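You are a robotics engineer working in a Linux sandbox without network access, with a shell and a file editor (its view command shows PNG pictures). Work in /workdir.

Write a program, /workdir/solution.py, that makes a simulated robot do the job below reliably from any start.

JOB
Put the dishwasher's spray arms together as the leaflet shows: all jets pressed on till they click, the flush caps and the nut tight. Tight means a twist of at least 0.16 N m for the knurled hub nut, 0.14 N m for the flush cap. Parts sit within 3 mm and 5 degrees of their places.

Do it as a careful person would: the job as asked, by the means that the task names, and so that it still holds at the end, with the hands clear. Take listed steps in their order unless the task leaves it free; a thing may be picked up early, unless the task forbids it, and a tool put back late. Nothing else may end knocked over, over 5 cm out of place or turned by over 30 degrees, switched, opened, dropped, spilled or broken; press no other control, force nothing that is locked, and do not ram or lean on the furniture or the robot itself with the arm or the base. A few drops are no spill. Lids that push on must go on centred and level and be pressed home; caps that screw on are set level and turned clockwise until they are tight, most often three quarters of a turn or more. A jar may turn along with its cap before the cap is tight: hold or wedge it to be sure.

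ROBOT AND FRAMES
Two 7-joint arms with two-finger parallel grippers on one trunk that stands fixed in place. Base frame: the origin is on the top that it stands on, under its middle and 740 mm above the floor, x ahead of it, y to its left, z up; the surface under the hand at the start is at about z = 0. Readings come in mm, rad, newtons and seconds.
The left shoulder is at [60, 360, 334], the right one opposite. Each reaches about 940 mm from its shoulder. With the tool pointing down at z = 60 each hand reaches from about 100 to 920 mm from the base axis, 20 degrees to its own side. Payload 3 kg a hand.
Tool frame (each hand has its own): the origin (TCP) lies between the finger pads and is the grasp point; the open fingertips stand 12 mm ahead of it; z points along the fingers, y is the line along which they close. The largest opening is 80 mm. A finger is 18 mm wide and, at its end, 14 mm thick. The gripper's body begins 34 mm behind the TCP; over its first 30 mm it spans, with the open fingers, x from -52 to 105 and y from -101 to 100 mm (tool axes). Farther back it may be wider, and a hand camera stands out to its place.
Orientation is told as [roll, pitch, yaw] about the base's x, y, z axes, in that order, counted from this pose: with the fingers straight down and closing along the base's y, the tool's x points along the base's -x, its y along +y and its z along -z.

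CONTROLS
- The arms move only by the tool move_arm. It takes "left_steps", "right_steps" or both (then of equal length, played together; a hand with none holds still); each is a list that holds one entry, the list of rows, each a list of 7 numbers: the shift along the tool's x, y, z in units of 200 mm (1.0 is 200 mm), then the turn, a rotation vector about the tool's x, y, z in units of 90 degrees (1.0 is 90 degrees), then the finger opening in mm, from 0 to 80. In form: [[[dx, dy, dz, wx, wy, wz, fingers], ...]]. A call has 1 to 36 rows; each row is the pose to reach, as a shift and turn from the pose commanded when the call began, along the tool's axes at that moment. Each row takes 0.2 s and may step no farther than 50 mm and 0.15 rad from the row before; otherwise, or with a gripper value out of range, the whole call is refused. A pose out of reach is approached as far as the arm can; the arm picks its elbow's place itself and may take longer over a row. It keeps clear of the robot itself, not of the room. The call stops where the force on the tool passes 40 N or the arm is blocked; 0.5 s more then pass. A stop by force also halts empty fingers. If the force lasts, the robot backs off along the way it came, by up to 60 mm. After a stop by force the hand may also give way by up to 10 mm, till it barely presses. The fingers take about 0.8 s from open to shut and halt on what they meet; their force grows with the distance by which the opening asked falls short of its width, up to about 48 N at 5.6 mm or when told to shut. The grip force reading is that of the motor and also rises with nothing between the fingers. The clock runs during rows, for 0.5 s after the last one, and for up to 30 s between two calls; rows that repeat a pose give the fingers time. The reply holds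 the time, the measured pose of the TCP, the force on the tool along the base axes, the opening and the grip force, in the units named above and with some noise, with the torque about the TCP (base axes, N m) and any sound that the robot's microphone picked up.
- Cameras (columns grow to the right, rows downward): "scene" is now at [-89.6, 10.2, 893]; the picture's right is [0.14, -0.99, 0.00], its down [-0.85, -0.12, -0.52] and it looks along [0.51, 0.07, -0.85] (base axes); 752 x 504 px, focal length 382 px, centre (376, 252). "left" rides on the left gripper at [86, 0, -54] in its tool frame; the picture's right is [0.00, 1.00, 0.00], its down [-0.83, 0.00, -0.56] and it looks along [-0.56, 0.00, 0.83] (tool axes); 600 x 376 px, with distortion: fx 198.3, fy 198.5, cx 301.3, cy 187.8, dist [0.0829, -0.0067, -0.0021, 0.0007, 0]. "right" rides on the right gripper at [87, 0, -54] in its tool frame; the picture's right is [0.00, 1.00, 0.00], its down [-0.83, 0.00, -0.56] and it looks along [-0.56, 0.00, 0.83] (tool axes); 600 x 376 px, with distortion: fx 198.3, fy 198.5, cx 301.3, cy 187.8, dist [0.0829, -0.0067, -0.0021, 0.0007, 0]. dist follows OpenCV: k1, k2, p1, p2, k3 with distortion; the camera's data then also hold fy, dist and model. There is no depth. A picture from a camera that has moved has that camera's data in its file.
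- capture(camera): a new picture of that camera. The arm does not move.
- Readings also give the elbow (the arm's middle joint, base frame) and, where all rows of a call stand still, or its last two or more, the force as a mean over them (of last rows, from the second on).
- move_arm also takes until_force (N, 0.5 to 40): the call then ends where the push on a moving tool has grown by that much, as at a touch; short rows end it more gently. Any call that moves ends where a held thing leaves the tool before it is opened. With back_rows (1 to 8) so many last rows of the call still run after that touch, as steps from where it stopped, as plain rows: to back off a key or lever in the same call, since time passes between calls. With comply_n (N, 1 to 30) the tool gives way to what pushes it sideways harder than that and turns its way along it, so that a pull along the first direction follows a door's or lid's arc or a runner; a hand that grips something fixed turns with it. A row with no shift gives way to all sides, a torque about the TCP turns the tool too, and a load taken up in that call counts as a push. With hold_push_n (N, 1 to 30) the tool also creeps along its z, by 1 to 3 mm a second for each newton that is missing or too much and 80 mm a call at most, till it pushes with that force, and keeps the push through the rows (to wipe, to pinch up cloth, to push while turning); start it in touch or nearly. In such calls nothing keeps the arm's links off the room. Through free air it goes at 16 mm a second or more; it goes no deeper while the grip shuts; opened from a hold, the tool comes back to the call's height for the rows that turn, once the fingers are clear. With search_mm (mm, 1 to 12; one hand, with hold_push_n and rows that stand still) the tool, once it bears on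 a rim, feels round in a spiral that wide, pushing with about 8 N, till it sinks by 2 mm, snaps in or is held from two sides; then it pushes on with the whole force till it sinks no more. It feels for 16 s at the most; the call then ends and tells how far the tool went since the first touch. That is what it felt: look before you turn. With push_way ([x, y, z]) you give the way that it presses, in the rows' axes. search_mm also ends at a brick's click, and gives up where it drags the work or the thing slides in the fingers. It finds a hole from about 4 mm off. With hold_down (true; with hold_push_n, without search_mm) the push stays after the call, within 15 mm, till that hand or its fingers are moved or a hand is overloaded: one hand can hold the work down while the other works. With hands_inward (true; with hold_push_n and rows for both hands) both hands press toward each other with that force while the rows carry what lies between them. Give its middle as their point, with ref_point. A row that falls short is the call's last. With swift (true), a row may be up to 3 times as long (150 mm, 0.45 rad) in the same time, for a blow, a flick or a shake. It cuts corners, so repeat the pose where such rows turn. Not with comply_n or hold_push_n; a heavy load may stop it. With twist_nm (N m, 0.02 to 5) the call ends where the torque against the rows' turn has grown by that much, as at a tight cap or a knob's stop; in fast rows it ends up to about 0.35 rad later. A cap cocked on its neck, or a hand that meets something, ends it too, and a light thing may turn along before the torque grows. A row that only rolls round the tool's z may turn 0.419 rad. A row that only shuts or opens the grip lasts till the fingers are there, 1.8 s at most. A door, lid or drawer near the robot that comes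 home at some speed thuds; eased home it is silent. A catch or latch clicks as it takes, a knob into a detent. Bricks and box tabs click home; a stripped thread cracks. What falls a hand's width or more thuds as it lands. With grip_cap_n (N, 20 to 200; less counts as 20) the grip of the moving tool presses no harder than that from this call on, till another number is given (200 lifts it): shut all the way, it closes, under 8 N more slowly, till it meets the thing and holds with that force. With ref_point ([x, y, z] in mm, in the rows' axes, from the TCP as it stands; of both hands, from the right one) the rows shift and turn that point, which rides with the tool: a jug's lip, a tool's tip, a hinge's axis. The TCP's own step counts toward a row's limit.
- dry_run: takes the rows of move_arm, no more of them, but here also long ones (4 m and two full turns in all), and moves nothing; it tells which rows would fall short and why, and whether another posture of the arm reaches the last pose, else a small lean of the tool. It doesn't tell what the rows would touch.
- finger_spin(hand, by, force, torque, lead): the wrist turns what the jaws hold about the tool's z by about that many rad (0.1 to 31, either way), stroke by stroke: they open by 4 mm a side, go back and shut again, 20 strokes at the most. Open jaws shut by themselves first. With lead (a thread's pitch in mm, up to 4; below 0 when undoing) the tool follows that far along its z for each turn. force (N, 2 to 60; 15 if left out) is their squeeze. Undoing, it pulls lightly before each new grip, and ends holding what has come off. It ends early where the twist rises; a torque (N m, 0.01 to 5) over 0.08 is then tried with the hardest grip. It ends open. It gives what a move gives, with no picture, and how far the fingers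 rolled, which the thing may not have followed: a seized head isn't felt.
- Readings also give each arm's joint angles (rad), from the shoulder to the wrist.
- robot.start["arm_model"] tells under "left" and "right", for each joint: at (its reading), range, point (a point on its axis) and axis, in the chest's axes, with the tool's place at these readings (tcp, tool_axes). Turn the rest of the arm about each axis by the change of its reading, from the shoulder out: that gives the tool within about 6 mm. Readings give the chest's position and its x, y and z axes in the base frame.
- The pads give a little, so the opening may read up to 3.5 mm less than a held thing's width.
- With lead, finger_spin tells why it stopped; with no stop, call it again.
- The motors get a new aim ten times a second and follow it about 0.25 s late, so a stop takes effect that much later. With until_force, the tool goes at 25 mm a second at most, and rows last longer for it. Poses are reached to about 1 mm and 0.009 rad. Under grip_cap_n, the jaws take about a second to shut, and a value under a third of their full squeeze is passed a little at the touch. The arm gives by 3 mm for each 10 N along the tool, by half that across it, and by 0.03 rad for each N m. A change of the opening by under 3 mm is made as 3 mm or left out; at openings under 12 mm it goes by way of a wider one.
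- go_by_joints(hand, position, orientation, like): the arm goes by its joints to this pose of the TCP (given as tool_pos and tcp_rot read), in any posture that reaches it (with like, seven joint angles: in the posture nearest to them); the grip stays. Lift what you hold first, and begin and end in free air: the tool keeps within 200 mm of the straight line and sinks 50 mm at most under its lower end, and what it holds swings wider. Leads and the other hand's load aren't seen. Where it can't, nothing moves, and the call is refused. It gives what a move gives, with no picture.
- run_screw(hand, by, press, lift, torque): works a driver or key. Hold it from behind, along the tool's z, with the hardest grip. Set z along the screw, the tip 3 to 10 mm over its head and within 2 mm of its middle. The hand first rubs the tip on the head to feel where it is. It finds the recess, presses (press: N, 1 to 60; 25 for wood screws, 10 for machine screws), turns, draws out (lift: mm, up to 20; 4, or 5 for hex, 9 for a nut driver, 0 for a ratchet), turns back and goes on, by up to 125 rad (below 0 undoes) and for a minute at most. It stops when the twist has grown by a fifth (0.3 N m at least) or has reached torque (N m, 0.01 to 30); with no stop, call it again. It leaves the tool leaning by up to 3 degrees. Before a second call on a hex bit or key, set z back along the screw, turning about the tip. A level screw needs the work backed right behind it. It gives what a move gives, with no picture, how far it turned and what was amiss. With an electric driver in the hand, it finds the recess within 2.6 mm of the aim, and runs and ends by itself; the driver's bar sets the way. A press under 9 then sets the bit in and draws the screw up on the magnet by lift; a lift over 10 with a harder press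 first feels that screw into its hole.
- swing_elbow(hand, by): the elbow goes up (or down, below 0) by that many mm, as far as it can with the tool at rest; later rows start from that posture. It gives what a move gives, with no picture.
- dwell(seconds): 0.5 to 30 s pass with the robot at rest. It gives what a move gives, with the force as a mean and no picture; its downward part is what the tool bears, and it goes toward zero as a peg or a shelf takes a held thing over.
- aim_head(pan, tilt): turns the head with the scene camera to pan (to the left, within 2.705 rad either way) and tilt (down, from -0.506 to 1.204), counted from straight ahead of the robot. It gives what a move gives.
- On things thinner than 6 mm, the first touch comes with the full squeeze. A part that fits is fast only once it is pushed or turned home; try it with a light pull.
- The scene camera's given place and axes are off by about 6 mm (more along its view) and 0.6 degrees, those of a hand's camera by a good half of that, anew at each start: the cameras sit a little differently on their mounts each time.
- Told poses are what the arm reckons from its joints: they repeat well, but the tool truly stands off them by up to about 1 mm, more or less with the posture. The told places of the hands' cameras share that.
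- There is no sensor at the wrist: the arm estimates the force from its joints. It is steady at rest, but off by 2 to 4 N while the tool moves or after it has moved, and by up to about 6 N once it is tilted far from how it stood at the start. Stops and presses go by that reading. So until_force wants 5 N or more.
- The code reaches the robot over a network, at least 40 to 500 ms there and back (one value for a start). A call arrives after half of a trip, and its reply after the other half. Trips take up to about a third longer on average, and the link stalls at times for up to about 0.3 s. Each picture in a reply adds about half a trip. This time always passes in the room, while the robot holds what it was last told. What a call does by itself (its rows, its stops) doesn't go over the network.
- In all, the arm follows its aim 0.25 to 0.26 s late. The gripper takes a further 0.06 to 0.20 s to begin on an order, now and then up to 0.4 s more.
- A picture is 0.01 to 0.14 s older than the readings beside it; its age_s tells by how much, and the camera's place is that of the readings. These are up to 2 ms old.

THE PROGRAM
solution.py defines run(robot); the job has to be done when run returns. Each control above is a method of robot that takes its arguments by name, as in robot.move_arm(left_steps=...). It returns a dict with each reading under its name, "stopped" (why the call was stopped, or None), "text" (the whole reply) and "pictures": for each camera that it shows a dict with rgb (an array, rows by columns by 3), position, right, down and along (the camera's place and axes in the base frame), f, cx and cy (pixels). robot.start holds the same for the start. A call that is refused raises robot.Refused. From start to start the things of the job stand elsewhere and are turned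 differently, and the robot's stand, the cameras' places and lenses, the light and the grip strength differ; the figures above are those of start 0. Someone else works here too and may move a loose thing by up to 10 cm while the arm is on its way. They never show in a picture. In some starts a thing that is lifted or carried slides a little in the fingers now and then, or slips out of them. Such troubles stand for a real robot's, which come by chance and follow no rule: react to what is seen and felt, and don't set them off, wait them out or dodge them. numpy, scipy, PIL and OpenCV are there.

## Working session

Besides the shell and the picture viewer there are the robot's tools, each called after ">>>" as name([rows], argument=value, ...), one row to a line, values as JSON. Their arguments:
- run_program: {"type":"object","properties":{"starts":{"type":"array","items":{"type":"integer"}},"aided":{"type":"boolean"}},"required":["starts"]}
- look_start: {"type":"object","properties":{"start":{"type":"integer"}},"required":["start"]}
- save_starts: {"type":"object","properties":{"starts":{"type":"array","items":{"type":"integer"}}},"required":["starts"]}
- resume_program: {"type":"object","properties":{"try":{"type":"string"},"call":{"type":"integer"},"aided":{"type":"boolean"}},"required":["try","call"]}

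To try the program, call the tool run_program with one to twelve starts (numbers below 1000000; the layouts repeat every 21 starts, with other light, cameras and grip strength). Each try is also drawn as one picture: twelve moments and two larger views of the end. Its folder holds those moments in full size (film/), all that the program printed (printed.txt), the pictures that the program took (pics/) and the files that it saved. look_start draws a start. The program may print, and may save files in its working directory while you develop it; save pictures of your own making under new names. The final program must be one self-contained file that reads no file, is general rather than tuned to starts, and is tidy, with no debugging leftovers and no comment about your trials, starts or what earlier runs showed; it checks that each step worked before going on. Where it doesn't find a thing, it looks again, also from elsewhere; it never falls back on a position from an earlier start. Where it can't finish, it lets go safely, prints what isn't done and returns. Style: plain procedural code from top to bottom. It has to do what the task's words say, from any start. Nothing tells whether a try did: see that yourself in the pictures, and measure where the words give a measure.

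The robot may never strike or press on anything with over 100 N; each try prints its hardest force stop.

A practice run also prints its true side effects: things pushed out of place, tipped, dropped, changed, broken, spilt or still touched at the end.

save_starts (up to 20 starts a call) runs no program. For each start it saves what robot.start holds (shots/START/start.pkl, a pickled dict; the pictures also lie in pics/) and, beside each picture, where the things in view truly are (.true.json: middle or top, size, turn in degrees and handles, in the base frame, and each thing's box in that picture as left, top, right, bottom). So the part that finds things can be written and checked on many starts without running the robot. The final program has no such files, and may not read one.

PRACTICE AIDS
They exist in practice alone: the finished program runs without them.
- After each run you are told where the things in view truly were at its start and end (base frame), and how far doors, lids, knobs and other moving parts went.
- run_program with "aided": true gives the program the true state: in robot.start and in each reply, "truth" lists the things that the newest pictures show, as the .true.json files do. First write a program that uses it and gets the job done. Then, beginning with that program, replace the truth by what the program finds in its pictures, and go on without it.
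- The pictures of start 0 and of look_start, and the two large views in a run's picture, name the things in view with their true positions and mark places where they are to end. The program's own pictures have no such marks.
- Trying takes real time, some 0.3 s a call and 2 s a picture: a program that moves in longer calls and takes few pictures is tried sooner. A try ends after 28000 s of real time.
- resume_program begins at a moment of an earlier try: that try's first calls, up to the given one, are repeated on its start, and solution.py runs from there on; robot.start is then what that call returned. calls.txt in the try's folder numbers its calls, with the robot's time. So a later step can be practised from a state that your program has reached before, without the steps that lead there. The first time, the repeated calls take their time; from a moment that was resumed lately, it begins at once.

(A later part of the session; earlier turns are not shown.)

```bash
cd /workdir && cat src/35_recover.py src/40_steps.py
```

```text
# ---------------------------------------------------------------- parts that have fallen

def is_fitted(place, pic=None):
    """Whether a place belongs to a part already put on; given a picture, whether it lies behind one in that picture."""
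    fitted = [at_height(site(kind, s), 29 if kind in ("blue jet", "flush cap") else 57) for kind, s in state["on"]]
    if pic:
        return any(apart(place, to_height(pic, middle, place[2])) < 16 for middle in fitted)
    return any(apart(place, middle) < 8 and place[2] < middle[2] + 7 for middle in fitted)


def examine(robot, hand, kind, spot):
    """Looks at a spot from three sides. Returns the poses (middle, axis) of the loose parts of that kind near it."""
    pics = [look_down(robot, hand, kind, at_height(spot, 100), yaw) for yaw in (1.3, 0.0, -1.3)]
    guesses = [place for place, _ in lumps(pics, kind, spot, 42, range(4, 44, 4)) if not is_fitted(place)]
    poses = [fit_pose(pics, kind, guess) for guess in guesses[:3]]
    return [pose for pose in poses if pose and not is_fitted(pose[0])]


def stands(kind, middle, axis):
    """Whether a part is upright, and where it can be picked up as usual or where it belongs."""
    return axis[2] == 1 and (lies_low(kind, middle - size_of(kind)[1] / 2 * UP) or on_site(kind, middle, 5))


def turn_over(robot, hand, kind, middle, axis):
    """Grips a part with the hand tipped one way and sets it down with the hand tipped the other way, so that its top comes up.

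    One whose top points down too far for that is only laid on its side.
    """
    yaw, tilt = heading_of(axis), np.arccos(axis[2])
    turn = tilt if tilt < 1.9 else tilt - np.pi / 2
    first, last = (-0.55, min(0.88, turn - 0.55)) if axis[0] <= 0 else (0.88, max(-0.55, 0.88 - turn))
    start, end = (swivelled((0, pitch, 0), yaw) for pitch in (first, last))
    place = middle - 7 * attitude(*start)[:, 2]
    place[2] = max(place[2], TIP + 3.6)
    above = at_height(place, 45)
    state[hand]["width"] = 2 * size_of(kind)[0] + 8
    go(robot, hand, above, start, [(at_height(place, 100), start)])
    settle(robot, hand, above, start)
    if not grasp(robot, hand, kind, place - TIP * UP, place, start):
        raise Setback(f"the grip missed the fallen {kind}")
    grip = attitude(*start).T @ (middle - tool(hand)[0])
    place = at_height(middle, extent(kind, -np.cos(tilt - abs(last - first))) - 1) - attitude(*end) @ grip
    go(robot, hand, at_height(place, 40), end, [(above, start)])
    lower(robot, hand, at_height(place, max(place[2], TIP + 3)), end, slack=4, stride=2.0)
    let_go(robot, hand)


def stand_up(robot, hand, kind, middle, axis):
    """Stands a fallen part upright on the free spot, by as many new grips as that takes. Returns its middle if it is seen."""
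    spot = free_spot()
    for _ in range(12):
        if apart(middle, spot) > 25 or abs(heading_of(axis)) > 0.4 or hand != "left" or axis[2] == 1:
            grip_anyhow(robot, hand, kind, middle, axis)
            set_down(robot, hand, spot, wrap(tool(hand)[1][0] - heading_of(axis), np.pi) * (abs(axis[2]) < 1))
        else:
            turn_over(robot, hand, kind, middle, axis)
        hand, state["last seen"][kind] = "left", spot
        poses = examine(robot, hand, kind, spot)
        if not poses:
            return None
        middle, axis = min(poses, key=lambda pose: apart(pose[0], spot))
        if stands(kind, middle, axis):
            return middle
    raise Setback(f"the {kind} does not come to stand upright")


def recover(robot, hand, kind):
    """Looks all over the table till each loose part of that kind is accounted for, and stands up one that has fallen.

    Returns the middle of one that stands, if there is any.
    """
    leads = []
    for x, y in viewpoints():
        pic = look_down(robot, hand_for((x, y), hand), kind, (x, y, 130))
        leads += [(score - apart(spot, state["last seen"][kind]) / 2500, spot)
                  for spot, score in lumps([pic], kind, (x + 20, y), 150, [12]) if not is_fitted(spot, pic)]
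    missing = sum((kind, s) not in state["on"] for s in PARTS[kind]["sites"])
    visited, standing = [], []
    for _, spot in sorted(leads, key=lambda lead: -lead[0]):
        finder = hand_for(spot, hand)
        on_table = spot[0] < 640 and -500 < spot[1] - state["table y"] < 620
        if not on_table or not reaches(finder, spot) or any(apart(spot, other) < 25 for other in visited + standing):
            continue
        visited.append(spot)
        poses = examine(robot, finder, kind, spot)
        standing += [middle for middle, axis in poses
                     if stands(kind, middle, axis) and all(apart(middle, other) > 10 for other in standing)]
        fallen = [pose for pose in poses if not stands(kind, *pose)]
        if len(standing) >= missing or len(visited) > missing + 14:
            break
        if fallen:
            return stand_up(robot, finder, kind, *fallen[0])
    return min(standing, key=lambda middle: apart(middle, state["last seen"][kind]), default=None)


def find_rinse_arm(robot, hand, kind):
    """Looks where the rinse arm was last seen and along the way it is carried, till two views agree on its middle and its direction."""
    last = at_height(state["last seen"][kind], TRAVEL)
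    places = [last + [0, y, 0] for y in (0, -40, 40)] + [at_height(state["arm"], TRAVEL) + [0, y, 0] for y in range(40, -400, -60)]
    for over, yaw in itertools.product(sorted(places, key=lambda place: apart(place, last)), (1.3, -1.3)):
        pose = spot_rinse_arm(look_down(robot, hand, kind, over, yaw), over)
        again = pose and spot_rinse_arm(look_down(robot, hand, kind, over + 15 * UP, yaw), over)
        if again and np.linalg.norm(again[0] - pose[0]) < 5:
            return pose
    return None, None


def recover_rinse_arm(robot, hand, kind):
    """Takes a rinse arm that lies askew by its bar, and lays it on the free table beside the wash arm."""
    middle, way = find_rinse_arm(robot, hand, kind)
    if middle is None:
        return
    state["last seen"][kind] = middle
    for width, s in itertools.product((48, 30), np.copysign(1, way[2]) * np.array([60, 100, -60, -100])):
        tips, state[hand]["width"] = middle + s * way - 19 * UP, width
        angles = np.array([heading_of(way), lean(hand, tips + 50 * UP), 0])
        go(robot, hand, at_height(tips, 130), angles, [(at_height(tool(hand)[0], 130), tool(hand)[1])])
        if grasp(robot, hand, kind, tips - 2 * UP, tips + TIP * UP, angles, leeway=3.5, width=21.5):
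            turned = np.copysign(np.pi / 2, s)
            go(robot, hand, at_height(before_arm(-10), HIGH), np.array([turned, 0, 0]), [(at_height(tips, HIGH), angles)])
            set_down(robot, hand, before_arm(abs(s) - 70) + 4.5 * UP, turned)
            state["last seen"][kind] = before_arm(-70)
            break


# ---------------------------------------------------------------- the steps of the leaflet

def see_jet(pic, kind, s, seat):
    """Notes and tells whether the picture shows a jet standing on the nipple at s."""
    state["on"].discard((kind, s))
    if any(abs(spot[0] - seat[0]) < 3 and abs(spot[1] - seat[1]) < 8 for spot in sight(pic, kind, seat + 0.5 * UP, 6)):
        state["on"].add((kind, s))
    return (kind, s) in state["on"]


def press_jet_home(robot, kind, s, seat, shares):
    """Presses a jet onto its nipple: in the grip if it is held, and else or thereafter with the shut fingertips."""
    top, snapped = seat + size_of(kind)[1] * UP, False
    if state["left"]["load"]:
        slip_on(robot, "left", seat + UP, seat[2] + 7.5, 2.0)
        state["on"].add((kind, s))
        snapped = press(robot, "left", shares)
        let_go(robot, "left")
    if not snapped:
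        if abs(feel_top(robot, "left", top, 0)) > 3.5:
            raise Setback("no jet is felt on the nipple")
        snapped = press(robot, "left", shares) or tool("left")[0][2] - TIP < top[2] + 0.4
        lift(robot, "left")
    if not snapped:
        raise Setback("the jet has not clicked")


def fit_blue_jet(robot, s):
    kind = "blue jet"
    pic, bores = locate_arm(robot, "left", s)
    if not see_jet(pic, kind, s, along_arm(state["arm"], s, BAR_TOP)):
        fetch(robot, "left", kind)
        pic, bores = locate_arm(robot, "left", s)
        check_load(pic, "left")
    seat = at_height(bores[s], BAR_TOP) if state["left"]["load"] and s in bores else along_arm(state["arm"], s, BAR_TOP)
    press_jet_home(robot, kind, s, seat, {"left": 1.0})
    pic, _ = locate_arm(robot, "left", s)
    if not see_jet(pic, kind, s, along_arm(state["arm"], s, BAR_TOP)):
        raise Setback("the jet is not seen on its nipple")


def put_on(robot, hand, kind, s, rest, entry):
    """Puts a part loosely on the neck or the hub at s, where its foot is to rest at that height."""
    height = size_of(kind)[1]
    if (kind, s) not in state["on"] and apart(state["last seen"][kind], along_arm(state["arm"], s)) > 15:
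        fetch(robot, hand, kind)
        pic, bores = locate_arm(robot, hand, s)
        check_load(pic, hand)
        seat = at_height(bores.get(s, along_arm(state["arm"], s)), rest + 1.0 * (height < 6))
        slip_on(robot, hand, seat, entry, 2.0, yaw=(state["arm"][2] - np.pi / 2) * (kind == "rinse arm"))
        let_go(robot, hand)
    state["on"].add((kind, s))
    pic, _ = locate_arm(robot, hand, s)
    beside = kind == "rinse arm" and not find_bores(pic, site("white jet", -72), RINSE_TOP + 7.5, 8, BORE)
    excess = -rest if beside else feel_top(robot, hand, along_arm(state["arm"], s, rest + height), 22)
    if abs(excess) > 1.8:
        state["on"].discard((kind, s))
        state["astray"].add(kind)
        state["last seen"][kind] = along_arm(state["arm"], s) - [30, 0, 0]
        raise Setback("it is not in its place")
    lift(robot, hand)


def twist_tight(robot, hand, rest):
    """Turns on in small steps till the twist, over its reading at rest, shows the thread's end. Tells whether it did."""
    most = 0.0
    for _ in range(16):
        most = max(most, twist(robot, hand, 0.07)[hand + "_torque"][2] - rest)
        if most > 0.48:
            break
    return most > 0.35


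def tighten(robot, hand, kind, s, seat, lead, turns):
    """Screws a part down to its seat, stroke by stroke, while the other hand holds the wash arm."""
    part, height, stroke = PARTS[kind], size_of(kind)[1], 3.4
    park(robot, hand)
    hold_arm(robot, OTHER[hand])
    state[hand]["width"] = part["width"] + 11
    locate_arm(robot, hand, s)
    place, wound = along_arm(state["arm"], s, seat + 6 + TIP), np.array([2.9 if hand == "right" else 0.5, 0, 0])
    if lower(robot, hand, place, LEVEL) > 2:
        raise Setback("the fingers cannot get down beside it")
    settle(robot, hand, place, LEVEL)
    turned, resists, tight = 0.0, False, False
    while not tight:
        if turned > 2 * np.pi * (turns + 1.5):
            raise Setback("it turns without getting tight")
        twist(robot, hand, tool(hand)[1][0] - wound[0])
        settle(robot, hand, place, wound)
        rest = state["reply"][hand + "_torque"][2]
        fingers(robot, hand, 0, grip_cap_n=200)
        if abs(opening(hand) - part["width"]) > 2.5:
            raise Setback("the grip missed it")
        if resists:
            tight, resists = twist_tight(robot, hand, rest), False
        else:
            resists = bool(twist(robot, hand, stroke, lead, twist_nm=0.4)["stopped"])
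        turned += wound[0] - tool(hand)[1][0]
        fingers(robot, hand, part["width"] + 11)
    twist(robot, hand, tool(hand)[1][0])
    lift(robot, hand)
    let_go(robot, OTHER[hand])
    excess = feel_top(robot, hand, at_height(place, seat + height), 22)
    if excess > 1.5:
        raise Setback(f"it is stuck {excess:.1f} mm over its seat")
    lift(robot, hand)


def look_at_nipple(robot, kind, s):
    """Looks at the rinse arm's nipple at s from over it. Returns the picture and the rinse arm's pose."""
    locate_arm(robot, "left", 0)
    rinse = state["arm"] - CROSSWISE
    travel(robot, "left", along_arm(rinse, s, TRAVEL + 15))
    pic = look(robot, "left")
    capped = see_jet(pic, kind, s, along_arm(rinse, s, RINSE_TOP))
    nipple = along_arm(rinse, s, RINSE_TOP + (17 if capped else 7.5))
    bores = find_bores(pic, nipple, nipple[2], 8, NOZZLE if capped else BORE)
    if not bores:
        raise Setback("the nipple is not where it should be")
    rinse[2] += (bores[0] - nipple) @ unit(rinse[2] + np.pi / 2) / s
    return pic, rinse


def slanted(place, end):
    """The right hand's pose at that place when it leans out of the left one's way, at the rinse arm's near or far end."""
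    pitch, roll = (0.2, SLANT) if end > 0 else (-0.16, 0.0)
    return place, np.array([0, lean("right", place, roll, pitch), roll])


def fit_rinse_jet(robot, kind, s):
    """The rinse arm rocks on its hub, so the right hand backs its other end while the left one presses."""
    park(robot, "right")
    pic, rinse = look_at_nipple(robot, kind, s)
    if (kind, s) not in state["on"]:
        fetch(robot, "left", kind)
        park(robot, "right")
        pic, rinse = look_at_nipple(robot, kind, s)
        check_load(pic, "left")
    far = -124 * np.sign(s)
    touch = along_arm(rinse, far + 2 * np.sign(far), RINSE_TOP + (17 if ("red jet", far) in state["on"] else 7.5))
    angles = slanted(touch + 45 * UP, far)[1]
    backing = touch - attitude(*angles) @ [0, -FINGER * (far > 0), TIP]
    away, state["right"]["width"] = backing + [0, -250, 50], 0
    travel(robot, "right", away)
    try:
        go(robot, "right", backing + 25 * UP, angles, [slanted(backing + [0, -170, 50], far)])
        if lower(robot, "right", backing, angles) > 3:
            raise Setback("the right hand cannot get down on the rinse arm")
        press_jet_home(robot, kind, s, along_arm(rinse, s, RINSE_TOP), {"left": 1.0, "right": abs(s) / 126})
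    finally:
        way = [slanted(at_height(tool("right")[0], backing[2] + 35), far), slanted(away + [0, 80, 0], far)]
        go(robot, "right", away, upright("right", away), way)
    look_at_nipple(robot, kind, s)
    if (kind, s) not in state["on"]:
        raise Setback("the jet is not seen on its nipple")


# ---------------------------------------------------------------- the job

def withdraw(robot, hand):
    """Parks a hand; it keeps a part that it carries."""
    if not state[hand]["load"]:
        let_go(robot, hand)
    park(robot, hand)


def unload(robot, hand):
    load = state[hand]["load"]
    if load:
        set_down(robot, hand, *load["home"])
        park(robot, hand)


def tidy_up(robot):
    """Gets both hands clear and sets down what they carry. Each is tried twice, since one arm can block the other."""
    for action, hand in itertools.product((withdraw, withdraw, unload, unload), HANDS):
        try:
            action(robot, hand)
        except (Setback, robot.Refused) as trouble:
            print(f"while clearing the hands: {trouble}")


def attempt(robot, name, step, *details):
    """Does a step, starting it afresh after each setback; after three, any part may have fallen. Tells whether it got done."""
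    for setbacks in range(10):
        if setbacks >= 3:
            state["astray"].update(PARTS)
        try:
            step(robot, *details)
            state["astray"].clear()
            return True
        except (Setback, robot.Refused) as trouble:
            print(f"{name}: {trouble}")
            tidy_up(robot)
    return False


def plan():
    """The steps in the leaflet's order, as (name, function, its arguments)."""
    steps = [(f"calibrate the {hand} camera", calibrate, hand) for hand in ("right", "left")]
    steps += [(f"press on the blue jet at {s} mm", fit_blue_jet, s) for s in WASH_NIPPLES]
    for hand, s in zip(("right", "left"), NECKS):
        steps += [(f"put on the {hand} flush cap", put_on, hand, "flush cap", s, 24.0, NECK_TOP),
                  (f"tighten the {hand} flush cap", tighten, hand, "flush cap", s, BAR_TOP, 2.0, 2.0)]
    stack = ("hub seal", 28.0, SPINDLE_TOP), ("rinse arm", 32.0, SPINDLE_TOP), ("washer", 48.0, SPINDLE_TOP), ("hub nut", 60.0, STUD_TOP)
    steps += [(f"put on the {kind}", put_on, "right", kind, 0, rest, entry) for kind, rest, entry in stack]
    steps += [("tighten the hub nut", tighten, "right", "hub nut", 0, 52.0, 1.25, 6.4)]
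    steps += [(f"press on the {kind} at {s} mm", fit_rinse_jet, kind, s) for kind in ("white jet", "red jet") for s in PARTS[kind]["sites"]]
    return steps


def begin(robot):
    arm = spot_wash_arm(camera(robot.start["pictures"]["scene"]))
    state.update({"reply": robot.start, "model": robot.start["arm_model"], "arm": arm, "table y": arm[1], "on": set(), "astray": set(),
                  "last seen": {kind: (400, arm[1] + (340 if "jet" in kind else -340)) for kind in PARTS}})
    for hand in HANDS:
        state[hand] = {"width": 80, "mount": np.zeros(13), "rise": 0.0, "load": None, "holds arm": False}


def run(robot):
    begin(robot)
    steps = plan()
    while steps and attempt(robot, *steps[0]):
        steps.pop(0)
    tidy_up(robot)
    print("Not done: " + "; ".join(step[0] for step in steps) if steps else "The spray arms are assembled.")
```

```bash
cd /workdir && cat src/10_base.py
```

```text
"""Assembles the dishwasher's spray arms in the order of the leaflet.

Lengths are in mm, angles in rad, places in the robot's base frame.
"""
import itertools

import cv2
import numpy as np
from scipy.ndimage import gaussian_filter1d, map_coordinates
from scipy.optimize import differential_evolution, least_squares
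from scipy.spatial.transform import Rotation

HANDS = ("left", "right")
SIDE = {"left": 1, "right": -1}
OTHER = {"left": "right", "right": "left"}
UP = np.array([0.0, 0.0, 1.0])
TOOL_DOWN = np.diag([-1.0, 1.0, -1.0])
LEVEL = np.zeros(3)
CROSSWISE = np.array([0.0, 0.0, np.pi / 2])
TIP, FINGER, WRIST, WRIST_LINK = 12.4, 14.0, 207.0, 88.0
SHOULDER = {"left": np.array([60.0, 360.0, 334.0]), "right": np.array([60.0, -360.0, 334.0])}
FOLDED, NEAREST, FARTHEST = 226.0, 155.0, 770.0
TRAVEL, HIGH, SLANT = 110.0, 220.0, 0.45

WASH_NIPPLES, NECKS, RINSE_NIPPLES = (-154, -112, -70, 70, 112, 154), (-208, 208), (-124, -72, 72, 124)
BAR_TOP, NIPPLE_TOP, NECK_TOP, RINSE_TOP, SPINDLE_TOP, STUD_TOP = 20.0, 27.5, 28.5, 48.0, 50.0, 68.0
RINSE_HEIGHT, NOZZLE, BORE = 23.5, 2.3, 2.8
SUPPORTS, TRAY_RIM = (0.0, 4.0, 12.0), 12.0

# rings: silhouette as (radius, height); holes: radius of the hole in its foot and in its top; tint: mix of log colours in which
# it is bright; tips: fingertip height over its foot when gripped; width: opening when gripped; sites: its places along the arm
DARK, BRIGHT = (-1 / 3,) * 3, (1 / 3,) * 3
RINSE_JET = {"rings": ((9, 0), (9, 11), (4.5, 17)), "holes": (5.7, NOZZLE), "tips": 4.5, "width": 16.8}
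PARTS = {
    "blue jet": {"rings": ((10.5, 0), (10.5, 11), (4.5, 17)), "holes": (5.7, NOZZLE), "tint": (-1, 0, 1), "tips": 4.5, "width": 19.7,
                 "sites": WASH_NIPPLES},
    "white jet": dict(RINSE_JET, tint=BRIGHT, sites=(-72, 72)),
    "red jet": dict(RINSE_JET, tint=(1, -1, 0), sites=(124, -124)),
    "flush cap": {"rings": ((15.7, 0), (15.7, 6), (14.7, 13), (13.7, 14)), "holes": (12, 0), "tint": DARK, "tips": 3.0, "width": 30.5,
                  "sites": NECKS},
    "hub seal": {"rings": ((17.6, 0), (17.6, 4)), "holes": (8.4, 8.4), "tint": DARK, "tips": 0.0, "width": 31.0, "sites": (0,)},
    "rinse arm": {"rings": ((20, 0), (20, 16)), "holes": (8, 8), "tint": DARK, "tips": 8.5, "width": 39.6, "sites": (0,)},
    "washer": {"rings": ((15, 0), (15, 4)), "holes": (8, 8), "tint": BRIGHT, "tips": 0.0, "width": 29.2, "sites": (0,)},
    "hub nut": {"rings": ((13, 0), (16.2, 6.5), (16.2, 14)), "holes": (4.2, 4.2), "tint": (0.5, 0.5, -1), "tips": 4.0, "width": 32.7,
                "sites": (0,)},
}
COLOURED = ("blue jet", "red jet", "hub nut")

state = {}


class Setback(Exception):
    """A step did not go as planned."""


# ---------------------------------------------------------------- geometry

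def unit(angle):
    return np.array([np.cos(angle), np.sin(angle), 0.0])


def at_height(point, z):
    return np.array([point[0], point[1], z], float)


def apart(a, b):
    return float(np.hypot(a[0] - b[0], a[1] - b[1]))


def wrap(angle, period=2 * np.pi):
    return (angle + period / 2) % period - period / 2


def attitude(yaw=0.0, pitch=0.0, roll=0.0):
    """The axes of a tool that is turned about itself by yaw, and then tilted about the base's x and y."""
    return Rotation.from_euler("zxy", [yaw, roll, pitch]).as_matrix() @ TOOL_DOWN


def angles_of(turn):
    """The yaw, pitch and roll of a tool that has made this turn from pointing straight down."""
    return turn.as_euler("zxy")[[0, 2, 1]]


def swivelled(angles, yaw):
    """The angles of a tool after a further turn about the vertical."""
    return angles_of(Rotation.from_euler("z", yaw) * Rotation.from_euler("zxy", np.array(angles)[[0, 2, 1]]))


def circle(radius, count):
    return radius * np.array([unit(2 * np.pi * k / count) for k in range(count)])


def normalised(vectors):
    return vectors / np.linalg.norm(vectors, axis=-1, keepdims=True)


def spokes(axes, count):
    """Unit vectors all round each of the axes."""
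    first = np.cross(axes, [0.48, 0.6, 0.64])
    return circle(1, count)[:, :2] @ normalised(np.stack([first, np.cross(axes, first)], -2))


def along_arm(arm, s, z=0.0):
    return at_height(arm, z) + s * unit(arm[2])


# ---------------------------------------------------------------- cameras

def camera(raw):
    return {"rgb": raw["rgb"].astype(np.float32), "seen": np.ones(raw["rgb"].shape[:2], np.float32),
            "at": np.array(raw["position"], float), "axes": np.array([raw["right"], raw["down"], raw["along"]], float),
            "lens": (raw["f"], raw.get("fy", raw["f"]), raw["cx"], raw["cy"]), "dist": raw.get("dist", np.zeros(5))}


def remounted(pic, mount):
    """Corrects a hand camera's picture by its mount's errors.

    These are a shift (mm) and a turn (mrad) along the camera's own axes, and the errors (mrad) of the seven joints' readings,
    which turn the hand about its TCP.
    """
    sway = Rotation.from_rotvec(mount[6:13] @ pic["joints"] / 1000)
    return dict(pic, at=pic["tcp"] + sway.apply(pic["at"] + mount[:3] @ pic["axes"] - pic["tcp"]),
                axes=sway.apply(Rotation.from_rotvec(mount[3:6] / 1000).as_matrix() @ pic["axes"]))


def project(pic, points):
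    local = (np.asarray(points, float) - pic["at"]) @ pic["axes"].T
    depth = np.maximum(local[..., 2], 1e-3)
    x, y = local[..., 0] / depth, local[..., 1] / depth
    r2 = np.minimum(x * x + y * y, 6.0)
    k1, k2, p1, p2, k3 = pic["dist"]
    gain = 1 + r2 * (k1 + r2 * (k2 + r2 * k3))
    u = x * gain + 2 * p1 * x * y + p2 * (r2 + 2 * x * x)
    v = y * gain + p1 * (r2 + 2 * y * y) + 2 * p2 * x * y
    fx, fy, cx, cy = pic["lens"]
    return np.stack([fx * u + cx, fy * v + cy], -1)


def to_height(pic, points, z):
    """Slides points along their lines of sight to the height z."""
    sight = np.asarray(points, float) - pic["at"]
    return pic["at"] + sight * ((z - pic["at"][2]) / sight[..., 2:])


def hide_gripper(pic, pos, rot, width):
    """Marks the fingers and the gripper's body as not seen."""
    seen = pic["seen"]
    for side in (-1, 1):
        for sections in (((13, 10, -2, 15), (-9, 10, -2, 15)), ((-7, 10, 6, 16), (-36, 12, 14, 32))):
            corners = [[x, side * (width / 2 + y), z] for z, half, *ys in sections for x in (-half, half) for y in ys]
            hull = cv2.convexHull(project(pic, pos + np.array(corners) @ rot.T).round().astype(np.int32))
            cv2.fillConvexPoly(seen, hull, 0)
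    seen[int(project(pic, pos + rot @ [0, 0, -28])[1]):] = 0


def sample(pic, image, points):
    """The image's values at points in space; NaN where they are not seen."""
    uv = project(pic, points)
    where = [uv[..., 1], uv[..., 0]]
    values = map_coordinates(image, where, order=1, mode="nearest")
    return np.where(map_coordinates(pic["seen"], where, order=1) > 0.99, values, np.nan)


def top_view(pic, centre, z, half, step):
    """The picture redrawn on the level plane at z: colours, where it is seen, and each pixel's place."""
    x, y = (middle + np.arange(-reach, reach + step / 2, step) for middle, reach in zip(centre, np.broadcast_to(half, 2)))
    places = np.stack(np.broadcast_arrays(x[:, None], y[None, :], float(z)), -1)
    uv = project(pic, places).astype(np.float32)
    rgb = cv2.remap(pic["rgb"], uv, None, cv2.INTER_LINEAR, borderMode=cv2.BORDER_REPLICATE)
    return rgb, cv2.remap(pic["seen"], uv, None, cv2.INTER_LINEAR) > 0.99, places


def mean_over(image, zone):
    """The mean over that zone around every pixel."""
    return cv2.filter2D(image, -1, (zone / zone.sum()).astype(np.float32), borderType=cv2.BORDER_REPLICATE)


def ring_mean(image, step, inner, outer, sector=None):
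    """The mean over a ring, or over one eighth of it, around every pixel."""
    ticks = np.arange(-int(outer / step + 1), int(outer / step + 1) + 1) * step
    x, y = np.meshgrid(ticks, ticks, indexing="ij")
    kernel = (np.hypot(x, y) >= inner) & (np.hypot(x, y) <= outer)
    if sector is not None:
        kernel &= np.abs(wrap(np.arctan2(y, x) - sector * np.pi / 4)) <= np.pi / 7
    return mean_over(image, kernel)


def peaks(score, places, least, spacing, most=40):
    """The places and values of the score's local maxima, best first."""
    size = 2 * int(spacing) + 1
    rows, cols = np.nonzero((score >= cv2.dilate(score, np.ones((size, size), np.uint8))) & (score > least))
    order = np.argsort(-score[rows, cols])[:most]
    return [(places[rows[k], cols[k]].copy(), float(score[rows[k], cols[k]])) for k in order]


def centre_bore(pic, image, guess, radius):
    """The middle of a dark round bore near the guess, or None if there is no such bore."""
    rays = circle(1, 32)
    steps = np.arange(max(0.0, radius - 3), radius + 2.3, 0.05)
    centre = np.array(guess, float)
    for _ in range(3):
        profile = sample(pic, image, centre + rays[:, None] * steps[:, None])
        if np.isnan(profile[:, steps < radius + 1]).any():
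            return None
        profile = np.nan_to_num(profile)
        dark, bright = np.median(profile[:, 0]), np.percentile(profile.max(1), 15)
        lit = profile > (dark + bright) / 2
        found = lit.any(1)
        if bright < 1.15 * dark + 4 or found.sum() < 26:
            return None
        terms, edge = np.c_[rays[found, :2], np.ones(found.sum())], steps[lit.argmax(1)][found]
        fit = np.linalg.lstsq(terms, edge, rcond=None)[0]
        centre[:2] += fit[:2]
    round_enough = np.std(terms @ fit - edge) < 0.2 + 0.05 * radius
    return centre if round_enough and abs(fit[2] - radius) < 0.9 + 0.05 * radius else None


def dark_spots(pic, centre, z, half, radius):
    """The dark spots of about that radius on the plane at z, within half of the centre, clearest first."""
    step = max(0.6, radius / 5)
    rgb, seen, places = top_view(pic, centre, z, np.add(half, radius + 3), step)
    light = np.log(rgb.max(2) + 8)
    rim = np.min([ring_mean(light, step, radius + 0.3, radius + 2.2, k) for k in range(8)], axis=0)
    score = (rim - ring_mean(light, step, 0, 0.65 * radius)) * seen
    return [place for place, _ in peaks(score, places, 0.1, 2 * radius / step)]


def find_bores(pic, centre, z, half, radius):
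    """Those of the dark spots that are round bores of just that radius."""
    image = pic["rgb"].max(2)
    bores = [centre_bore(pic, image, spot, radius) for spot in dark_spots(pic, centre, z, half, radius)]
    return [bore for bore in bores if bore is not None]


def outline(pic, foot, rings, image, reach):
    """Fits the silhouette of an upright round part, given as (radius, height) rings over its foot.

    The part is bright in the image. Returns the fitted foot, the share of the outline that was
    found, and by how much its radius is greater than given.
    """
    rays = circle(1, 72)
    foot, share, swell = np.array(foot, float), 0.0, 0.0
    for width in (reach, max(1.5, reach / 2), 1.3):
        top = foot[2] + max(h for _, h in rings)
        rims = np.array([to_height(pic, foot + h * UP + (r + swell) * rays, top) for r, h in rings])
        rim = rims[np.argmax(np.sum(rims * rays, -1), 0), np.arange(len(rays))]
        steps = np.arange(-width - 1, width + 1.01, 0.1)
        profile = sample(pic, image, rim[:, None] + rays[:, None] * steps[:, None])
        slope = -gaussian_filter1d(np.nan_to_num(profile), 4, axis=1, order=1, mode="nearest")[:, 10:-10] * 10
        best = slope.argmax(1)
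        good = ~np.isnan(profile).any(1) & (slope.max(1) > 0.04) & (best > 0) & (best < slope.shape[1] - 1)
        if good.sum() < 10:
            return foot, 0.0, swell
        terms, edge = np.c_[rays[good, :2], np.ones(good.sum())], steps[10:-10][best[good]]
        fit = least_squares(lambda p: np.r_[terms @ p - edge, 0.6 * p[2]], np.zeros(3), loss="soft_l1", f_scale=0.15)
        foot[:2] += fit.x[:2]
        share, swell = np.sum(np.abs(fit.fun[:-1]) < 0.7) / len(rays), swell + fit.x[2]
    return foot, share, swell


def match_row(pic, marks, guess, reach, stretch=0.015):
    """Finds a bar by its bores. marks are (distance along the bar, height, radius).

    Returns its pose (x, y, heading) and the pairs of mark and seen place, or None.
    """
    length = max(abs(s) for s, _, _ in marks)
    half = np.minimum(reach + length * (abs(unit(guess[2])[:2]) + 0.1), 270)
    found = {kind: find_bores(pic, guess, kind[0], half, kind[1]) for kind in {mark[1:] for mark in marks}}
    pairs = [(k, bore) for k, mark in enumerate(marks) for bore in found[mark[1:]]
             if apart(bore, along_arm(guess, mark[0])) < reach + 0.5 * abs(mark[0]) * min(1, reach / 100)]
    index = np.array([k for k, _ in pairs], int)
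    s = np.array([marks[k][0] for k in index], float)
    seen = np.array([complex(bore[0], bore[1]) for _, bore in pairs])
    best, best_rank = None, None
    for i, j in itertools.combinations(range(len(pairs)), 2):
        if s[i] == s[j]:
            continue
        axis = (seen[j] - seen[i]) / (s[j] - s[i])
        middle = seen[i] - s[i] * axis
        shift = abs(middle - complex(guess[0], guess[1]))
        if abs(abs(axis) - 1) > stretch + 0.8 / abs(s[j] - s[i]) or abs(wrap(np.angle(axis) - guess[2])) > np.pi / 2 or shift > reach:
            continue
        fits = np.abs(middle + s * axis - seen) < 1.2 + 25 * stretch
        rank = (len(set(index[fits])), -shift)
        if best is None or rank > best_rank:
            best, best_rank = fits, rank
    if best is None or best_rank[0] < 3:
        return None
    axis = np.sum((s[best] - s[best].mean()) * seen[best])
    axis /= abs(axis)
    middle = np.mean(seen[best] - s[best] * axis)
    pose = np.array([middle.real, middle.imag, guess[2] + wrap(np.angle(axis) - guess[2])])
    return pose, [(marks[k], bore) for (k, bore), fit in zip(pairs, best) if fit]


def spot_wash_arm(pic):
    """The rough pose of the wash arm, a dark tapered bar with a darker hub, in a picture of the whole table."""
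    rgb, seen, places = top_view(pic, (450, 0), 15, (300, 500), 4)
    light = np.log(rgb.mean(2) + 8)
    light[~seen] = np.percentile(light[seen], 70)
    x, y = np.meshgrid(*[np.arange(-240, 241, 4)] * 2, indexing="ij")
    best, pose = -1.0, None
    for heading in np.radians(np.arange(30, 151, 3)):
        s, t = abs(x * np.cos(heading) + y * np.sin(heading)), abs(y * np.cos(heading) - x * np.sin(heading))
        zone = (s < 238) & (t < 62) & ((s > 25) | (t < 42))
        shade = np.where(np.hypot(s, t) < 42, -1.6, -1.0 * ((s < 228) & (t < 33 - s / 17)))
        shade = (shade - shade[zone].mean()) * zone
        spread = np.maximum(mean_over(light ** 2, zone) - mean_over(light, zone) ** 2, 0) + 0.01
        score = cv2.filter2D(light, -1, shade / zone.sum()) / np.sqrt(spread * np.mean(shade[zone] ** 2))
        if score.max() > best:
            best, pose = score.max(), np.r_[places[np.unravel_index(score.argmax(), score.shape)][:2], heading]
    return pose


def solve_mount(views, arm):
    """The mount's errors that best explain views (picture, marks, their pixels) of the wash arm's bores.

    Also returns the wash arm's pose, how much too high the arm's readings show it, and the misfit in pixels.
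    """
    def misfit(p):
        errors = [p[:3] / 60, p[3:6] / 100, p[6:14] / 15]
        for pic, marks, pixels in views:
            drift = p[6:13] @ (pic["levers"] - views[0][0]["levers"]) / 1000
            errors.append((project(remounted(pic, p), [along_arm(p[14:], s, z + p[13]) - drift for s, z, _ in marks]) - pixels).ravel())
        return np.concatenate(errors)

    fit = least_squares(misfit, np.r_[np.zeros(14), arm], loss="soft_l1", f_scale=0.3, x_scale=[1] * 16 + [0.01])
    return fit.x[:13], fit.x[14:], fit.x[13], np.percentile(np.abs(fit.fun[14:]), 85)
```

```bash
cd /workdir && cat src/15_parts.py src/17_fallen.py src/90_debug.py; cat /tmp/seal.py; cat ev.sh
```

```text
# ---------------------------------------------------------------- finding parts

def tinted(rgb, kind):
    """An image in which parts of that kind stand out bright."""
    return np.log(rgb + 8) @ np.array(PARTS[kind]["tint"], np.float32)


def size_of(kind):
    """A part's radius and height."""
    return np.max(PARTS[kind]["rings"], axis=0)


def extent(kind, lengthwise):
    """How far a part reaches from its middle in a direction that has that share along its axis."""
    height = size_of(kind)[1]
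    return np.max([(h - height / 2) * lengthwise + r * np.sqrt(1.0001 - lengthwise ** 2) for r, h in PARTS[kind]["rings"]], 0)


def colours(pic, points):
    """The smoothed colours at those of the points that are seen."""
    smooth = cv2.blur(pic["rgb"], (3, 3))
    found = np.array([sample(pic, smooth[..., k], points) for k in range(3)]).T
    return found[~np.isnan(found[:, 0])]


def greyish(colour):
    return np.ptp(np.log(np.median(colour, 0) + 8)) < 0.35


def jet_kind(pic, nozzle):
    """Which jet has its nozzle there, by the colour of its cone's near side; None if it is no jet."""
    facing = np.arctan2(*(pic["at"] - nozzle)[1::-1])
    cone = colours(pic, nozzle - 4 * UP + 6.5 * np.array([unit(facing + turn) for turn in np.linspace(-1.2, 1.2, 12)]))
    if len(cone) < 6:
        return None
    for kind in ("blue jet", "red jet"):
        if np.median(tinted(cone, kind)) > 0.4:
            return kind
    even = np.percentile(cone.mean(1), 10) > 0.5 * cone.mean(1).max()
    return "white jet" if even and greyish(cone) and np.median(cone) > 0.55 * np.median(pic["rgb"][:200]) else None


def fit_ring(pic, kind, foot, reach=4.0):
    return outline(pic, foot, PARTS[kind]["rings"], tinted(pic["rgb"], kind), reach)


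def is_ring(pic, kind, foot, share, swell):
    """Whether a fitted outline has that kind's size and colour. A cap must also be told from the seal."""
    radius, height = size_of(kind)
    top = foot + height * UP
    zones = [colours(pic, top + points) for points in (circle(11, 24), circle(radius + 4, 24), circle(5, 24))]
    if share < 0.5 or not -2.5 < swell < 1.5 or min(map(len, zones)) < 10:
        return False
    face, around, middle = (tinted(zone, kind) for zone in zones)
    contrast = np.median(face) - np.median(around)
    if kind == "flush cap":
        pierced = np.median(face) - np.percentile(middle, 8) > 0.15 * contrast
        if pierced or fit_ring(pic, "hub seal", top - 4 * UP)[1] > share:
            return False
    return contrast > 0.15 and greyish(zones[0]) != (kind == "hub nut")


def sight(pic, kind, centre, half, headings=(0.0, np.pi / 2), known=False):
    """The upright parts of a kind within half of the centre, taken to stand at its height, as (x, y, z, heading).

    A part that is known to be there is not told from other kinds again.
    """
    radius, height = size_of(kind)
    if kind == "rinse arm":
        marks = [(s, centre[2] + RINSE_HEIGHT, BORE) for s in RINSE_NIPPLES] + [(0, centre[2] + height, 8.0)]
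        rows = [match_row(pic, marks, np.r_[centre[:2], heading], np.max(half), 0.04) for heading in headings]
        return [np.insert(row[0], 2, centre[2]) for row in rows if row]
    if "jet" in kind:
        nozzles = find_bores(pic, centre, centre[2] + height, half, NOZZLE)
        return [np.r_[nozzle - height * UP, 0.0] for nozzle in nozzles if known or jet_kind(pic, nozzle) == kind]
    rgb, seen, places = top_view(pic, centre, centre[2] + height, np.add(half, radius + 8), 1.5)
    image = tinted(rgb, kind)
    face = [ring_mean(image, 1.5, PARTS[kind]["holes"][1] + 1.5, radius - 3, k) for k in range(8)]
    around = [ring_mean(image, 1.5, radius + 2, radius + 6, k) for k in range(8)]
    score = (np.min(face, 0) - np.median(around, 0)) * seen
    fits = [max((fit_ring(pic, kind, top - height * UP + nudge) for nudge in np.r_[[LEVEL], circle(5, 4)]), key=lambda fit: fit[1])
            for top, _ in peaks(score, places, 0.08, radius / 1.5, 6)]
    return [np.r_[fit[0], 0.0] for fit in fits if (fit[1] > 0.5 if known else is_ring(pic, kind, *fit))]


def triangulate(kind, sightings):
    """The foot of a part seen as (picture, spot) from several places, and by how much the lines of sight miss it."""
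    height = size_of(kind)[1]
    terms, sides = [], []
    for pic, spot in sightings:
        ray = spot[:3] + height * UP - pic["at"]
        slope, weight = ray[:2] / ray[2], 150 / np.linalg.norm(ray)
        terms.append(weight * np.c_[np.eye(2), -slope])
        sides.append(weight * (spot[:2] - slope * spot[2]))
    terms, sides = np.concatenate(terms), np.concatenate(sides)
    foot = np.linalg.lstsq(terms, sides, rcond=None)[0]
    return foot, np.abs(terms @ foot - sides).max()


# ---------------------------------------------------------------- finding parts that lie any way up

def lumpiness(pic, kind, centre, z, half):
    """How much each place on the plane at z looks like a lone lump of that kind's size and tint; NaN where it is not seen well."""
    radius, step = np.hypot(*size_of(kind) * [1, 0.3]), 1.5
    rgb, seen, places = top_view(pic, centre, z, half, step)
    image = cv2.GaussianBlur(tinted(rgb, kind), (0, 0), 0.6)
    slope = np.gradient(image, axis=0) + 1j * np.gradient(image, axis=1)
    bend = (slope / (np.abs(slope) + 0.06)) ** 2
    curved = []
    for inner, outer in ((radius - 9, radius + 1), (radius + 5, radius + 12)):
        edges, real, imag = (ring_mean(layer, step, inner, outer) for layer in (np.abs(bend), bend.real, bend.imag))
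        curved.append(np.sqrt(np.maximum(edges - np.hypot(real, imag), 0)))
    face, around = ([ring_mean(image, step, radius + inner, radius + outer, k) for k in range(8)] for inner, outer in ((-6, -2), (2, 7)))
    score = curved[0] - 0.7 * curved[1] + 0.6 * np.tanh(np.sort(face, 0)[2] - np.median(around, 0))
    return np.where(seen & (np.linalg.norm(places - pic["at"], axis=-1) < 1.8 * (pic["at"][2] - z)), score, np.nan), places


def lumps(pics, kind, centre, half, heights):
    """The places at those heights where the pictures agree on such a lump, with their scores, best first."""
    found = []
    for z in heights:
        scores, places = zip(*(lumpiness(pic, kind, centre, z, half) for pic in pics))
        score = np.nansum(scores, 0) / (np.isfinite(scores).sum(0) + 0.3)
        found += peaks(score.astype(np.float32), places[0], 0.1, 8)
    found.sort(key=lambda lump: -lump[1])
    return [(place, score) for k, (place, score) in enumerate(found) if all(apart(place, better) > 12 for better, _ in found[:k])]


def edges_along(pic, tint, kind, middles, axes):
    """For each pose, how much of its outline has an edge just inside it, right on it, and just outside it."""
    rays, flat = spokes(middles - pic["at"], 32), circle(1, 32)
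    reach = np.min(extent(kind, np.sum(rays * axes[:, None], -1))[:, None] / np.maximum(flat @ flat.T, 0.01), -1)
    profile = [sample(pic, tint, middles[:, None] + rays * (reach + beyond)[..., None]) for beyond in (-2.1, -0.7, 0.7, 2.1)]
    return np.tanh(np.abs(np.nan_to_num(np.diff(profile, axis=0))) / 0.15).mean(-1)


def likeness(pic, tint, light, kind, middles, axes):
    """How well each pose explains a picture: by sharp edges along the outline, and a dark hole in a plain face at the near end."""
    radius, height = size_of(kind)
    ahead = normalised(middles - pic["at"])
    score = [-0.35, 1, -0.35] @ edges_along(pic, tint, kind, middles, axes)
    for end, hole in zip((-1, 1), PARTS[kind]["holes"]):
        radii = np.arange(abs(hole - 1.3), radius - 2.5 if end > 0 and "jet" not in kind else hole + 2, 2.6)
        profile = sample(pic, light, (middles + end * height / 2 * axes)[:, None] + radii[:, None, None, None] * spokes(axes, 12))
        steps = np.tanh(np.nan_to_num(np.diff(profile, axis=0)) / 0.3)
        face = min(hole, 6) / 10 * (steps[0].mean(-1) - 0.4) + 0.4 * np.sum(0.15 - np.abs(steps[1:]).mean(-1), 0)
        score += np.clip(-2 * end * np.sum(ahead * axes, 1), 0, 1) * face
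    return score


def floor_under(places):
    """The height of the table under each place, or that of the wash arm's bar."""
    s, t = (abs((places - state["arm"]) @ unit(state["arm"][2] + turn)) for turn in (0, np.pi / 2))
    return BAR_TOP * ((s < 228) & (t < 14))


def fit_pose(pics, kind, guess):
    """The middle of a part near the guess and its axis from foot to top, or None if the pictures show no such part."""
    def poses(p):
        return p[:3].T, np.stack([np.sin(p[4]) * np.cos(p[3]), np.sin(p[4]) * np.sin(p[3]), np.cos(p[4])], -1)

    def cost(p):
        middles, axes = poses(p)
        sunk = floor_under(middles) - (middles[:, 2] - extent(kind, -axes[:, 2]))
        return 0.1 * np.maximum(sunk - 1.5, 0) - np.mean([likeness(*view, kind, middles, axes) for view in views], 0)

    sign = -1 if kind == "hub seal" else 1
    views = [(pic, *(cv2.GaussianBlur(image, (0, 0), 0.7) for image in (tinted(pic["rgb"], kind), sign * np.log(pic["rgb"].max(2) + 8))))
             for pic in pics]
    bounds = [*zip(guess - [6, 6, 11], guess + [6, 6, 10]), (-np.pi, np.pi), (0, np.pi)]
    fit = differential_evolution(cost, bounds, strategy="rand1bin", maxiter=100, popsize=40, tol=0.003, mutation=(0.3, 0.8),
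                                 recombination=0.9, seed=0, polish=False, updating="deferred", vectorized=True)
    middle, axis = poses(fit.x)
    outlined = np.mean([edges_along(pic, tint, kind, middle[None], axis[None])[1] for pic, tint, _ in views])
    body = np.concatenate([colours(pic, middle + circle(0.6 * size_of(kind)[0], 12)) for pic in pics])
    bottom = middle[2] - extent(kind, -axis[2])
    faint = 0.33 if kind == "white jet" and bottom < 7 else 0.49
    if outlined < (faint if PARTS[kind]["tint"] == BRIGHT else 0.7) or fit.fun > -0.28 or bottom > 30 or len(body) < 12:
        return None
    if PARTS[kind]["tint"] == DARK and np.median(body) > 0.5 * np.median(pics[0]["rgb"][:200]):
        return None
    if abs(axis[2]) > 0.9:
        axis = np.sign(axis[2]) * UP
    hue = max(COLOURED, key=lambda name: np.median(tinted(body, name)))
    if (hue == kind and not greyish(body)) if kind in COLOURED else greyish(body):
        return middle, axis * (np.sign(axis[2]) if size_of(kind)[1] < 6 else 1)
    return None


def spot_rinse_arm(pic, centre):
    """The middle of the rinse arm's row of nipples and the way it runs, at any tilt; None unless all four bores are seen."""
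    spots = [spot for spot in dark_spots(pic, centre, 45, 200, BORE) if not is_fitted(spot, pic)][:20]
    rays = [spot - pic["at"] for spot in sorted(spots, key=lambda spot: spot[0])]
    least, pose = 0.4, None
    for four in itertools.combinations([np.cross(np.eye(3), normalised(ray)) for ray in rays], 4):
        terms = np.concatenate([np.kron([1, s / 100], across) for across, s in zip(four, RINSE_NIPPLES)])
        fit = np.linalg.svd(terms)[2][-1]
        fit *= np.copysign(100 / np.linalg.norm(fit[3:]), -fit[2])
        miss = np.abs(terms @ fit).max()
        if miss < least and 18 < pic["at"][2] + fit[2] < 80 and abs(fit[5]) < 45:
            least, pose = miss, (pic["at"] + fit[:3], fit[3:] / 100)
    return pose


# ---- DEBUG (not part of the final program)
import pickle as _pickle, time as _time, traceback as _tb, copy as _copy
np.set_printoptions(suppress=True, precision=2, linewidth=220)
import builtins as _bi
_dbgf = open('dbg.txt', 'w'); _jf = open('joints.txt', 'w')
def print(*a):
    _bi.print(*a, file=_dbgf, flush=True)
    if not str(a[0]).startswith('['): _bi.print(*[str(x)[:110] for x in a])
LOG = []; DBG = {'calls': 0, 'truth': None}
NAMES={"blue jet":"blue wash jet","red jet":"red rinse jet","white jet":"white rinse jet","flush cap":"flush cap","hub seal":"hub seal","washer":"bearing washer","hub nut":"knurled hub nut","rinse arm":"rinse arm"}
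def _t(): return f"[{state['reply']['t']:7.1f} #{DBG['calls']}]"
def _short(v):
    if isinstance(v, dict): return '{..}' if 'rgb' in v or len(v) > 4 else str({k: _short(x) for k, x in v.items()})
    if isinstance(v, np.ndarray): return str(v.round(2))
    if isinstance(v, (list, tuple)): return '(' + ','.join(_short(x) for x in v) + ')'
    if isinstance(v, float): return f'{v:.2f}'
    return '' if hasattr(v, 'move_arm') else str(v)
def _trace(name, post=None):
    f = globals()[name]
    def g(*a, **k):
        r = f(*a, **k)
        print(_t(), name, ' '.join(_short(x) for x in a)[:110], '->', _short(r)[:150], post(*a) if post else '')
        return r
    globals()[name] = g
def _hand(*a):
    h = [x for x in a if isinstance(x, str) and x in HANDS][0]; r = state['reply']
    return f"p={tool(h)[0].round(1)} F={r[h+'_wrist_force']} Tz={r[h+'_torque'][2]} w={opening(h)} gf={r[h+'_gripper_force']}"
for _n in ('lower', 'fingers', 'feel_top', 'press', 'twist_tight'): _trace(_n, _hand)
for _n in ('check_load', 'solve_mount', 'grasp', 'grip_anyhow', 'stand_up', 'take', 'turn_over', 'recover', 'spot_rinse_arm', 'find_rinse_arm'): _trace(_n)
def _near(robot, hand, kind, spot):
    return 'TRUE ' + str([(t['centre'], t['tilt']) for t in DBG['truth'] or [] if t['name'] == NAMES[kind] and apart(t['centre'], spot) < 60])
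_trace('examine', _near)
_de = differential_evolution
def differential_evolution(*a, **k):
    r = _de(*a, **k); print(_t(), 'fit', r.x[:3].round(1), np.degrees(r.x[3:]).round(), 'score', round(-r.fun, 2)); return r
_lc = look_closer
def look_closer(robot, hand, kind, sightings, foot):
    r = _lc(robot, hand, kind, sightings, foot); f, m = triangulate(kind, sightings); print(_t(), 'closer', kind, r, 'tri', f, round(m, 2)); return r
_trace('locate_arm', lambda *a: f"arm={state['arm'][:2].round(1)} {np.degrees(state['arm'][2]):.1f}")
class _Spy:
    def __init__(s, robot): s._r = robot; s.start = robot.start; s.Refused = robot.Refused
    def move_arm(s, **k):
        r = s._r.move_arm(**k); DBG['calls'] += 1
        for h in HANDS:
            if h + '_steps' in k: _jf.write(f"{DBG['calls']}|{DBG.get('step')}|{h}|{r[h + '_tool_pos']}|{r[h + '_tcp_rot']}|{r[h + '_joint angles']}\n"); _jf.flush()
        for h in HANDS:
            if state[h]['holds arm'] and np.linalg.norm(r[h + '_wrist_force']) > 12: print(f"[{r['t']:7.1f} #{DBG['calls']}] HOLD", h, r[h + '_wrist_force'], r[h + '_tool_pos'], list(k))
        extra = {a: r.get(a) for a in ('stopped', 'heard') if r.get(a)}
        if 'search_mm' in k: extra['text'] = [l for l in r['text'].split('\n') if 'first touch' in l]
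        if 'out of reach' in r['text']: extra['reach'] = [l for l in r['text'].split('\n') if 'out of reach' in l][0][30:] + str([r[h + '_joint angles'] for h in HANDS])
        if extra and not ('until_force' in k and 'as much as was asked' in str(r.get('stopped')) and not r.get('heard')):
            h = [h for h in HANDS if h + '_steps' in k][0]
            print(f"[{r['t']:7.1f} #{DBG['calls']}] EVENT", str(extra)[:420], r[h + '_tool_pos'], r[h + '_wrist_force'], r[h + '_gripper_width'])
        return r
    def dwell(s, **k):
        r = s._r.dwell(**k); DBG['calls'] += 1; return r
    def swing_elbow(s, **k):
        j = state['reply'][k['hand'] + '_joint angles']; r = s._r.swing_elbow(**k); DBG['calls'] += 1
        print(f"[{r['t']:7.1f} #{DBG['calls']}] SWING", k['hand'], j, '->', r[k['hand'] + '_joint angles'], r[k['hand'] + '_tool_pos']); return r
    def go_by_joints(s, **k):
        j = state['reply'][k['hand'] + '_joint angles']
        try: r = s._r.go_by_joints(**k)
        except s.Refused as e: print(_t(), 'JOINTS refused', j, e); raise
        DBG['calls'] += 1
        print(f"[{r['t']:7.1f} #{DBG['calls']}] JOINTS", k['hand'], j, '->', r[k['hand'] + '_joint angles'], r[k['hand'] + '_tool_pos'], r.get('stopped')); return r
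    def capture(s, camera):
        r = s._r.capture(camera=camera); DBG['calls'] += 1; DBG['truth'] = r.get('truth')
        if camera in HANDS:
            p, a = tool(camera); st = state[camera]
            LOG.append(dict(hand=camera, ja=joint_axes(camera), place=p, angles=a, width=opening(camera), mount=st['mount'].copy(), dz=st['rise'], call=DBG['calls'], tag=DBG.get('step'), truth=r.get('truth'), load=st['load'], arm=state['arm'].copy(), on=set(state['on'])))
            if st['load'] and r.get('truth'):
                c = [t for t in r['truth'] if t['name'] == NAMES[st['load']['kind']]]
                c = min(c, key=lambda t: np.linalg.norm(np.array(t['centre']) - p), default=None)
                if c: print(_t(), 'HELD', c['name'], 'true-assumed', (np.r_[c['centre'][:2], c['foot_top_z'][0]] - p - st['load']['offset']).round(1), 'tilt', c['tilt'])
        return r
    def __getattr__(s, n): return getattr(s._r, n)
_attempt = attempt
def attempt(robot, name, step, *details):
    DBG['step'] = name
    print(_t(), '=====', name, f'(cpu {_time.process_time():.0f})')
    SAVED[name] = (DBG['calls'], _copy.deepcopy({k: v for k, v in state.items() if k != 'reply'}))
    _pickle.dump(LOG, open('log.pkl', 'wb')); _pickle.dump(SAVED, open('saved.pkl', 'wb'))
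    return _attempt(robot, name, step, *details)
SAVED = {}
_run = run
def run(robot):
    try: _run(_Spy(robot))
    except Exception: _tb.print_exc(); print(_tb.format_exc())
    _pickle.dump(LOG, open('log.pkl', 'wb'))
import glob,re,sys
for f in sorted(sum((glob.glob(p) for p in sys.argv[1:]),[])):
    L=open(f).read().split('\n')
    i=[k for k,l in enumerate(L) if '===== put on the hub seal' in l]
    if not i: continue
    out=[];got=False
    for l in L[i[0]+1:]:
        if '=====' in l or 'feel_top' in l or 'does not go' in l: 
            out.append('FAIL' if 'does not' in l else l.split('->')[-1][:6]); break
        if 'INJECT' in l: out.append('INJ'); break
        if 'fingers  right 0' in l: out.append(re.search(r'w=\S+ gf=\S+',l).group())
        if 'take ' in l: got=True
        if got and 'HELD' in l: out.append(re.search(r'\[[^#]*\] tilt \d+',l).group())
        if got and ' lower ' in l and float(re.search(r'right \[ *\S+ +\S+ +([0-9.]+)',l).group(1))<43: out.append('short'+l.split('->')[1].split()[0]+' '+re.search(r'w=\S+ gf=\S+',l).group())
        if got and 'EVENT' in l: out.append('EV'+(re.search(r'touch: (\[.*?\])',l).group(1) if 'touch:' in l else l[22:70]))
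    print(f[5:17],' | '.join(out))
#!/bin/bash
# setbacks per run
for d in "$@"; do echo "=== $d"; grep -v '^\[' $d/dbg.txt | cut -c1-190 | sed -E 's/\[[-0-9. ]+\]/[..]/' | uniq -c; done
```

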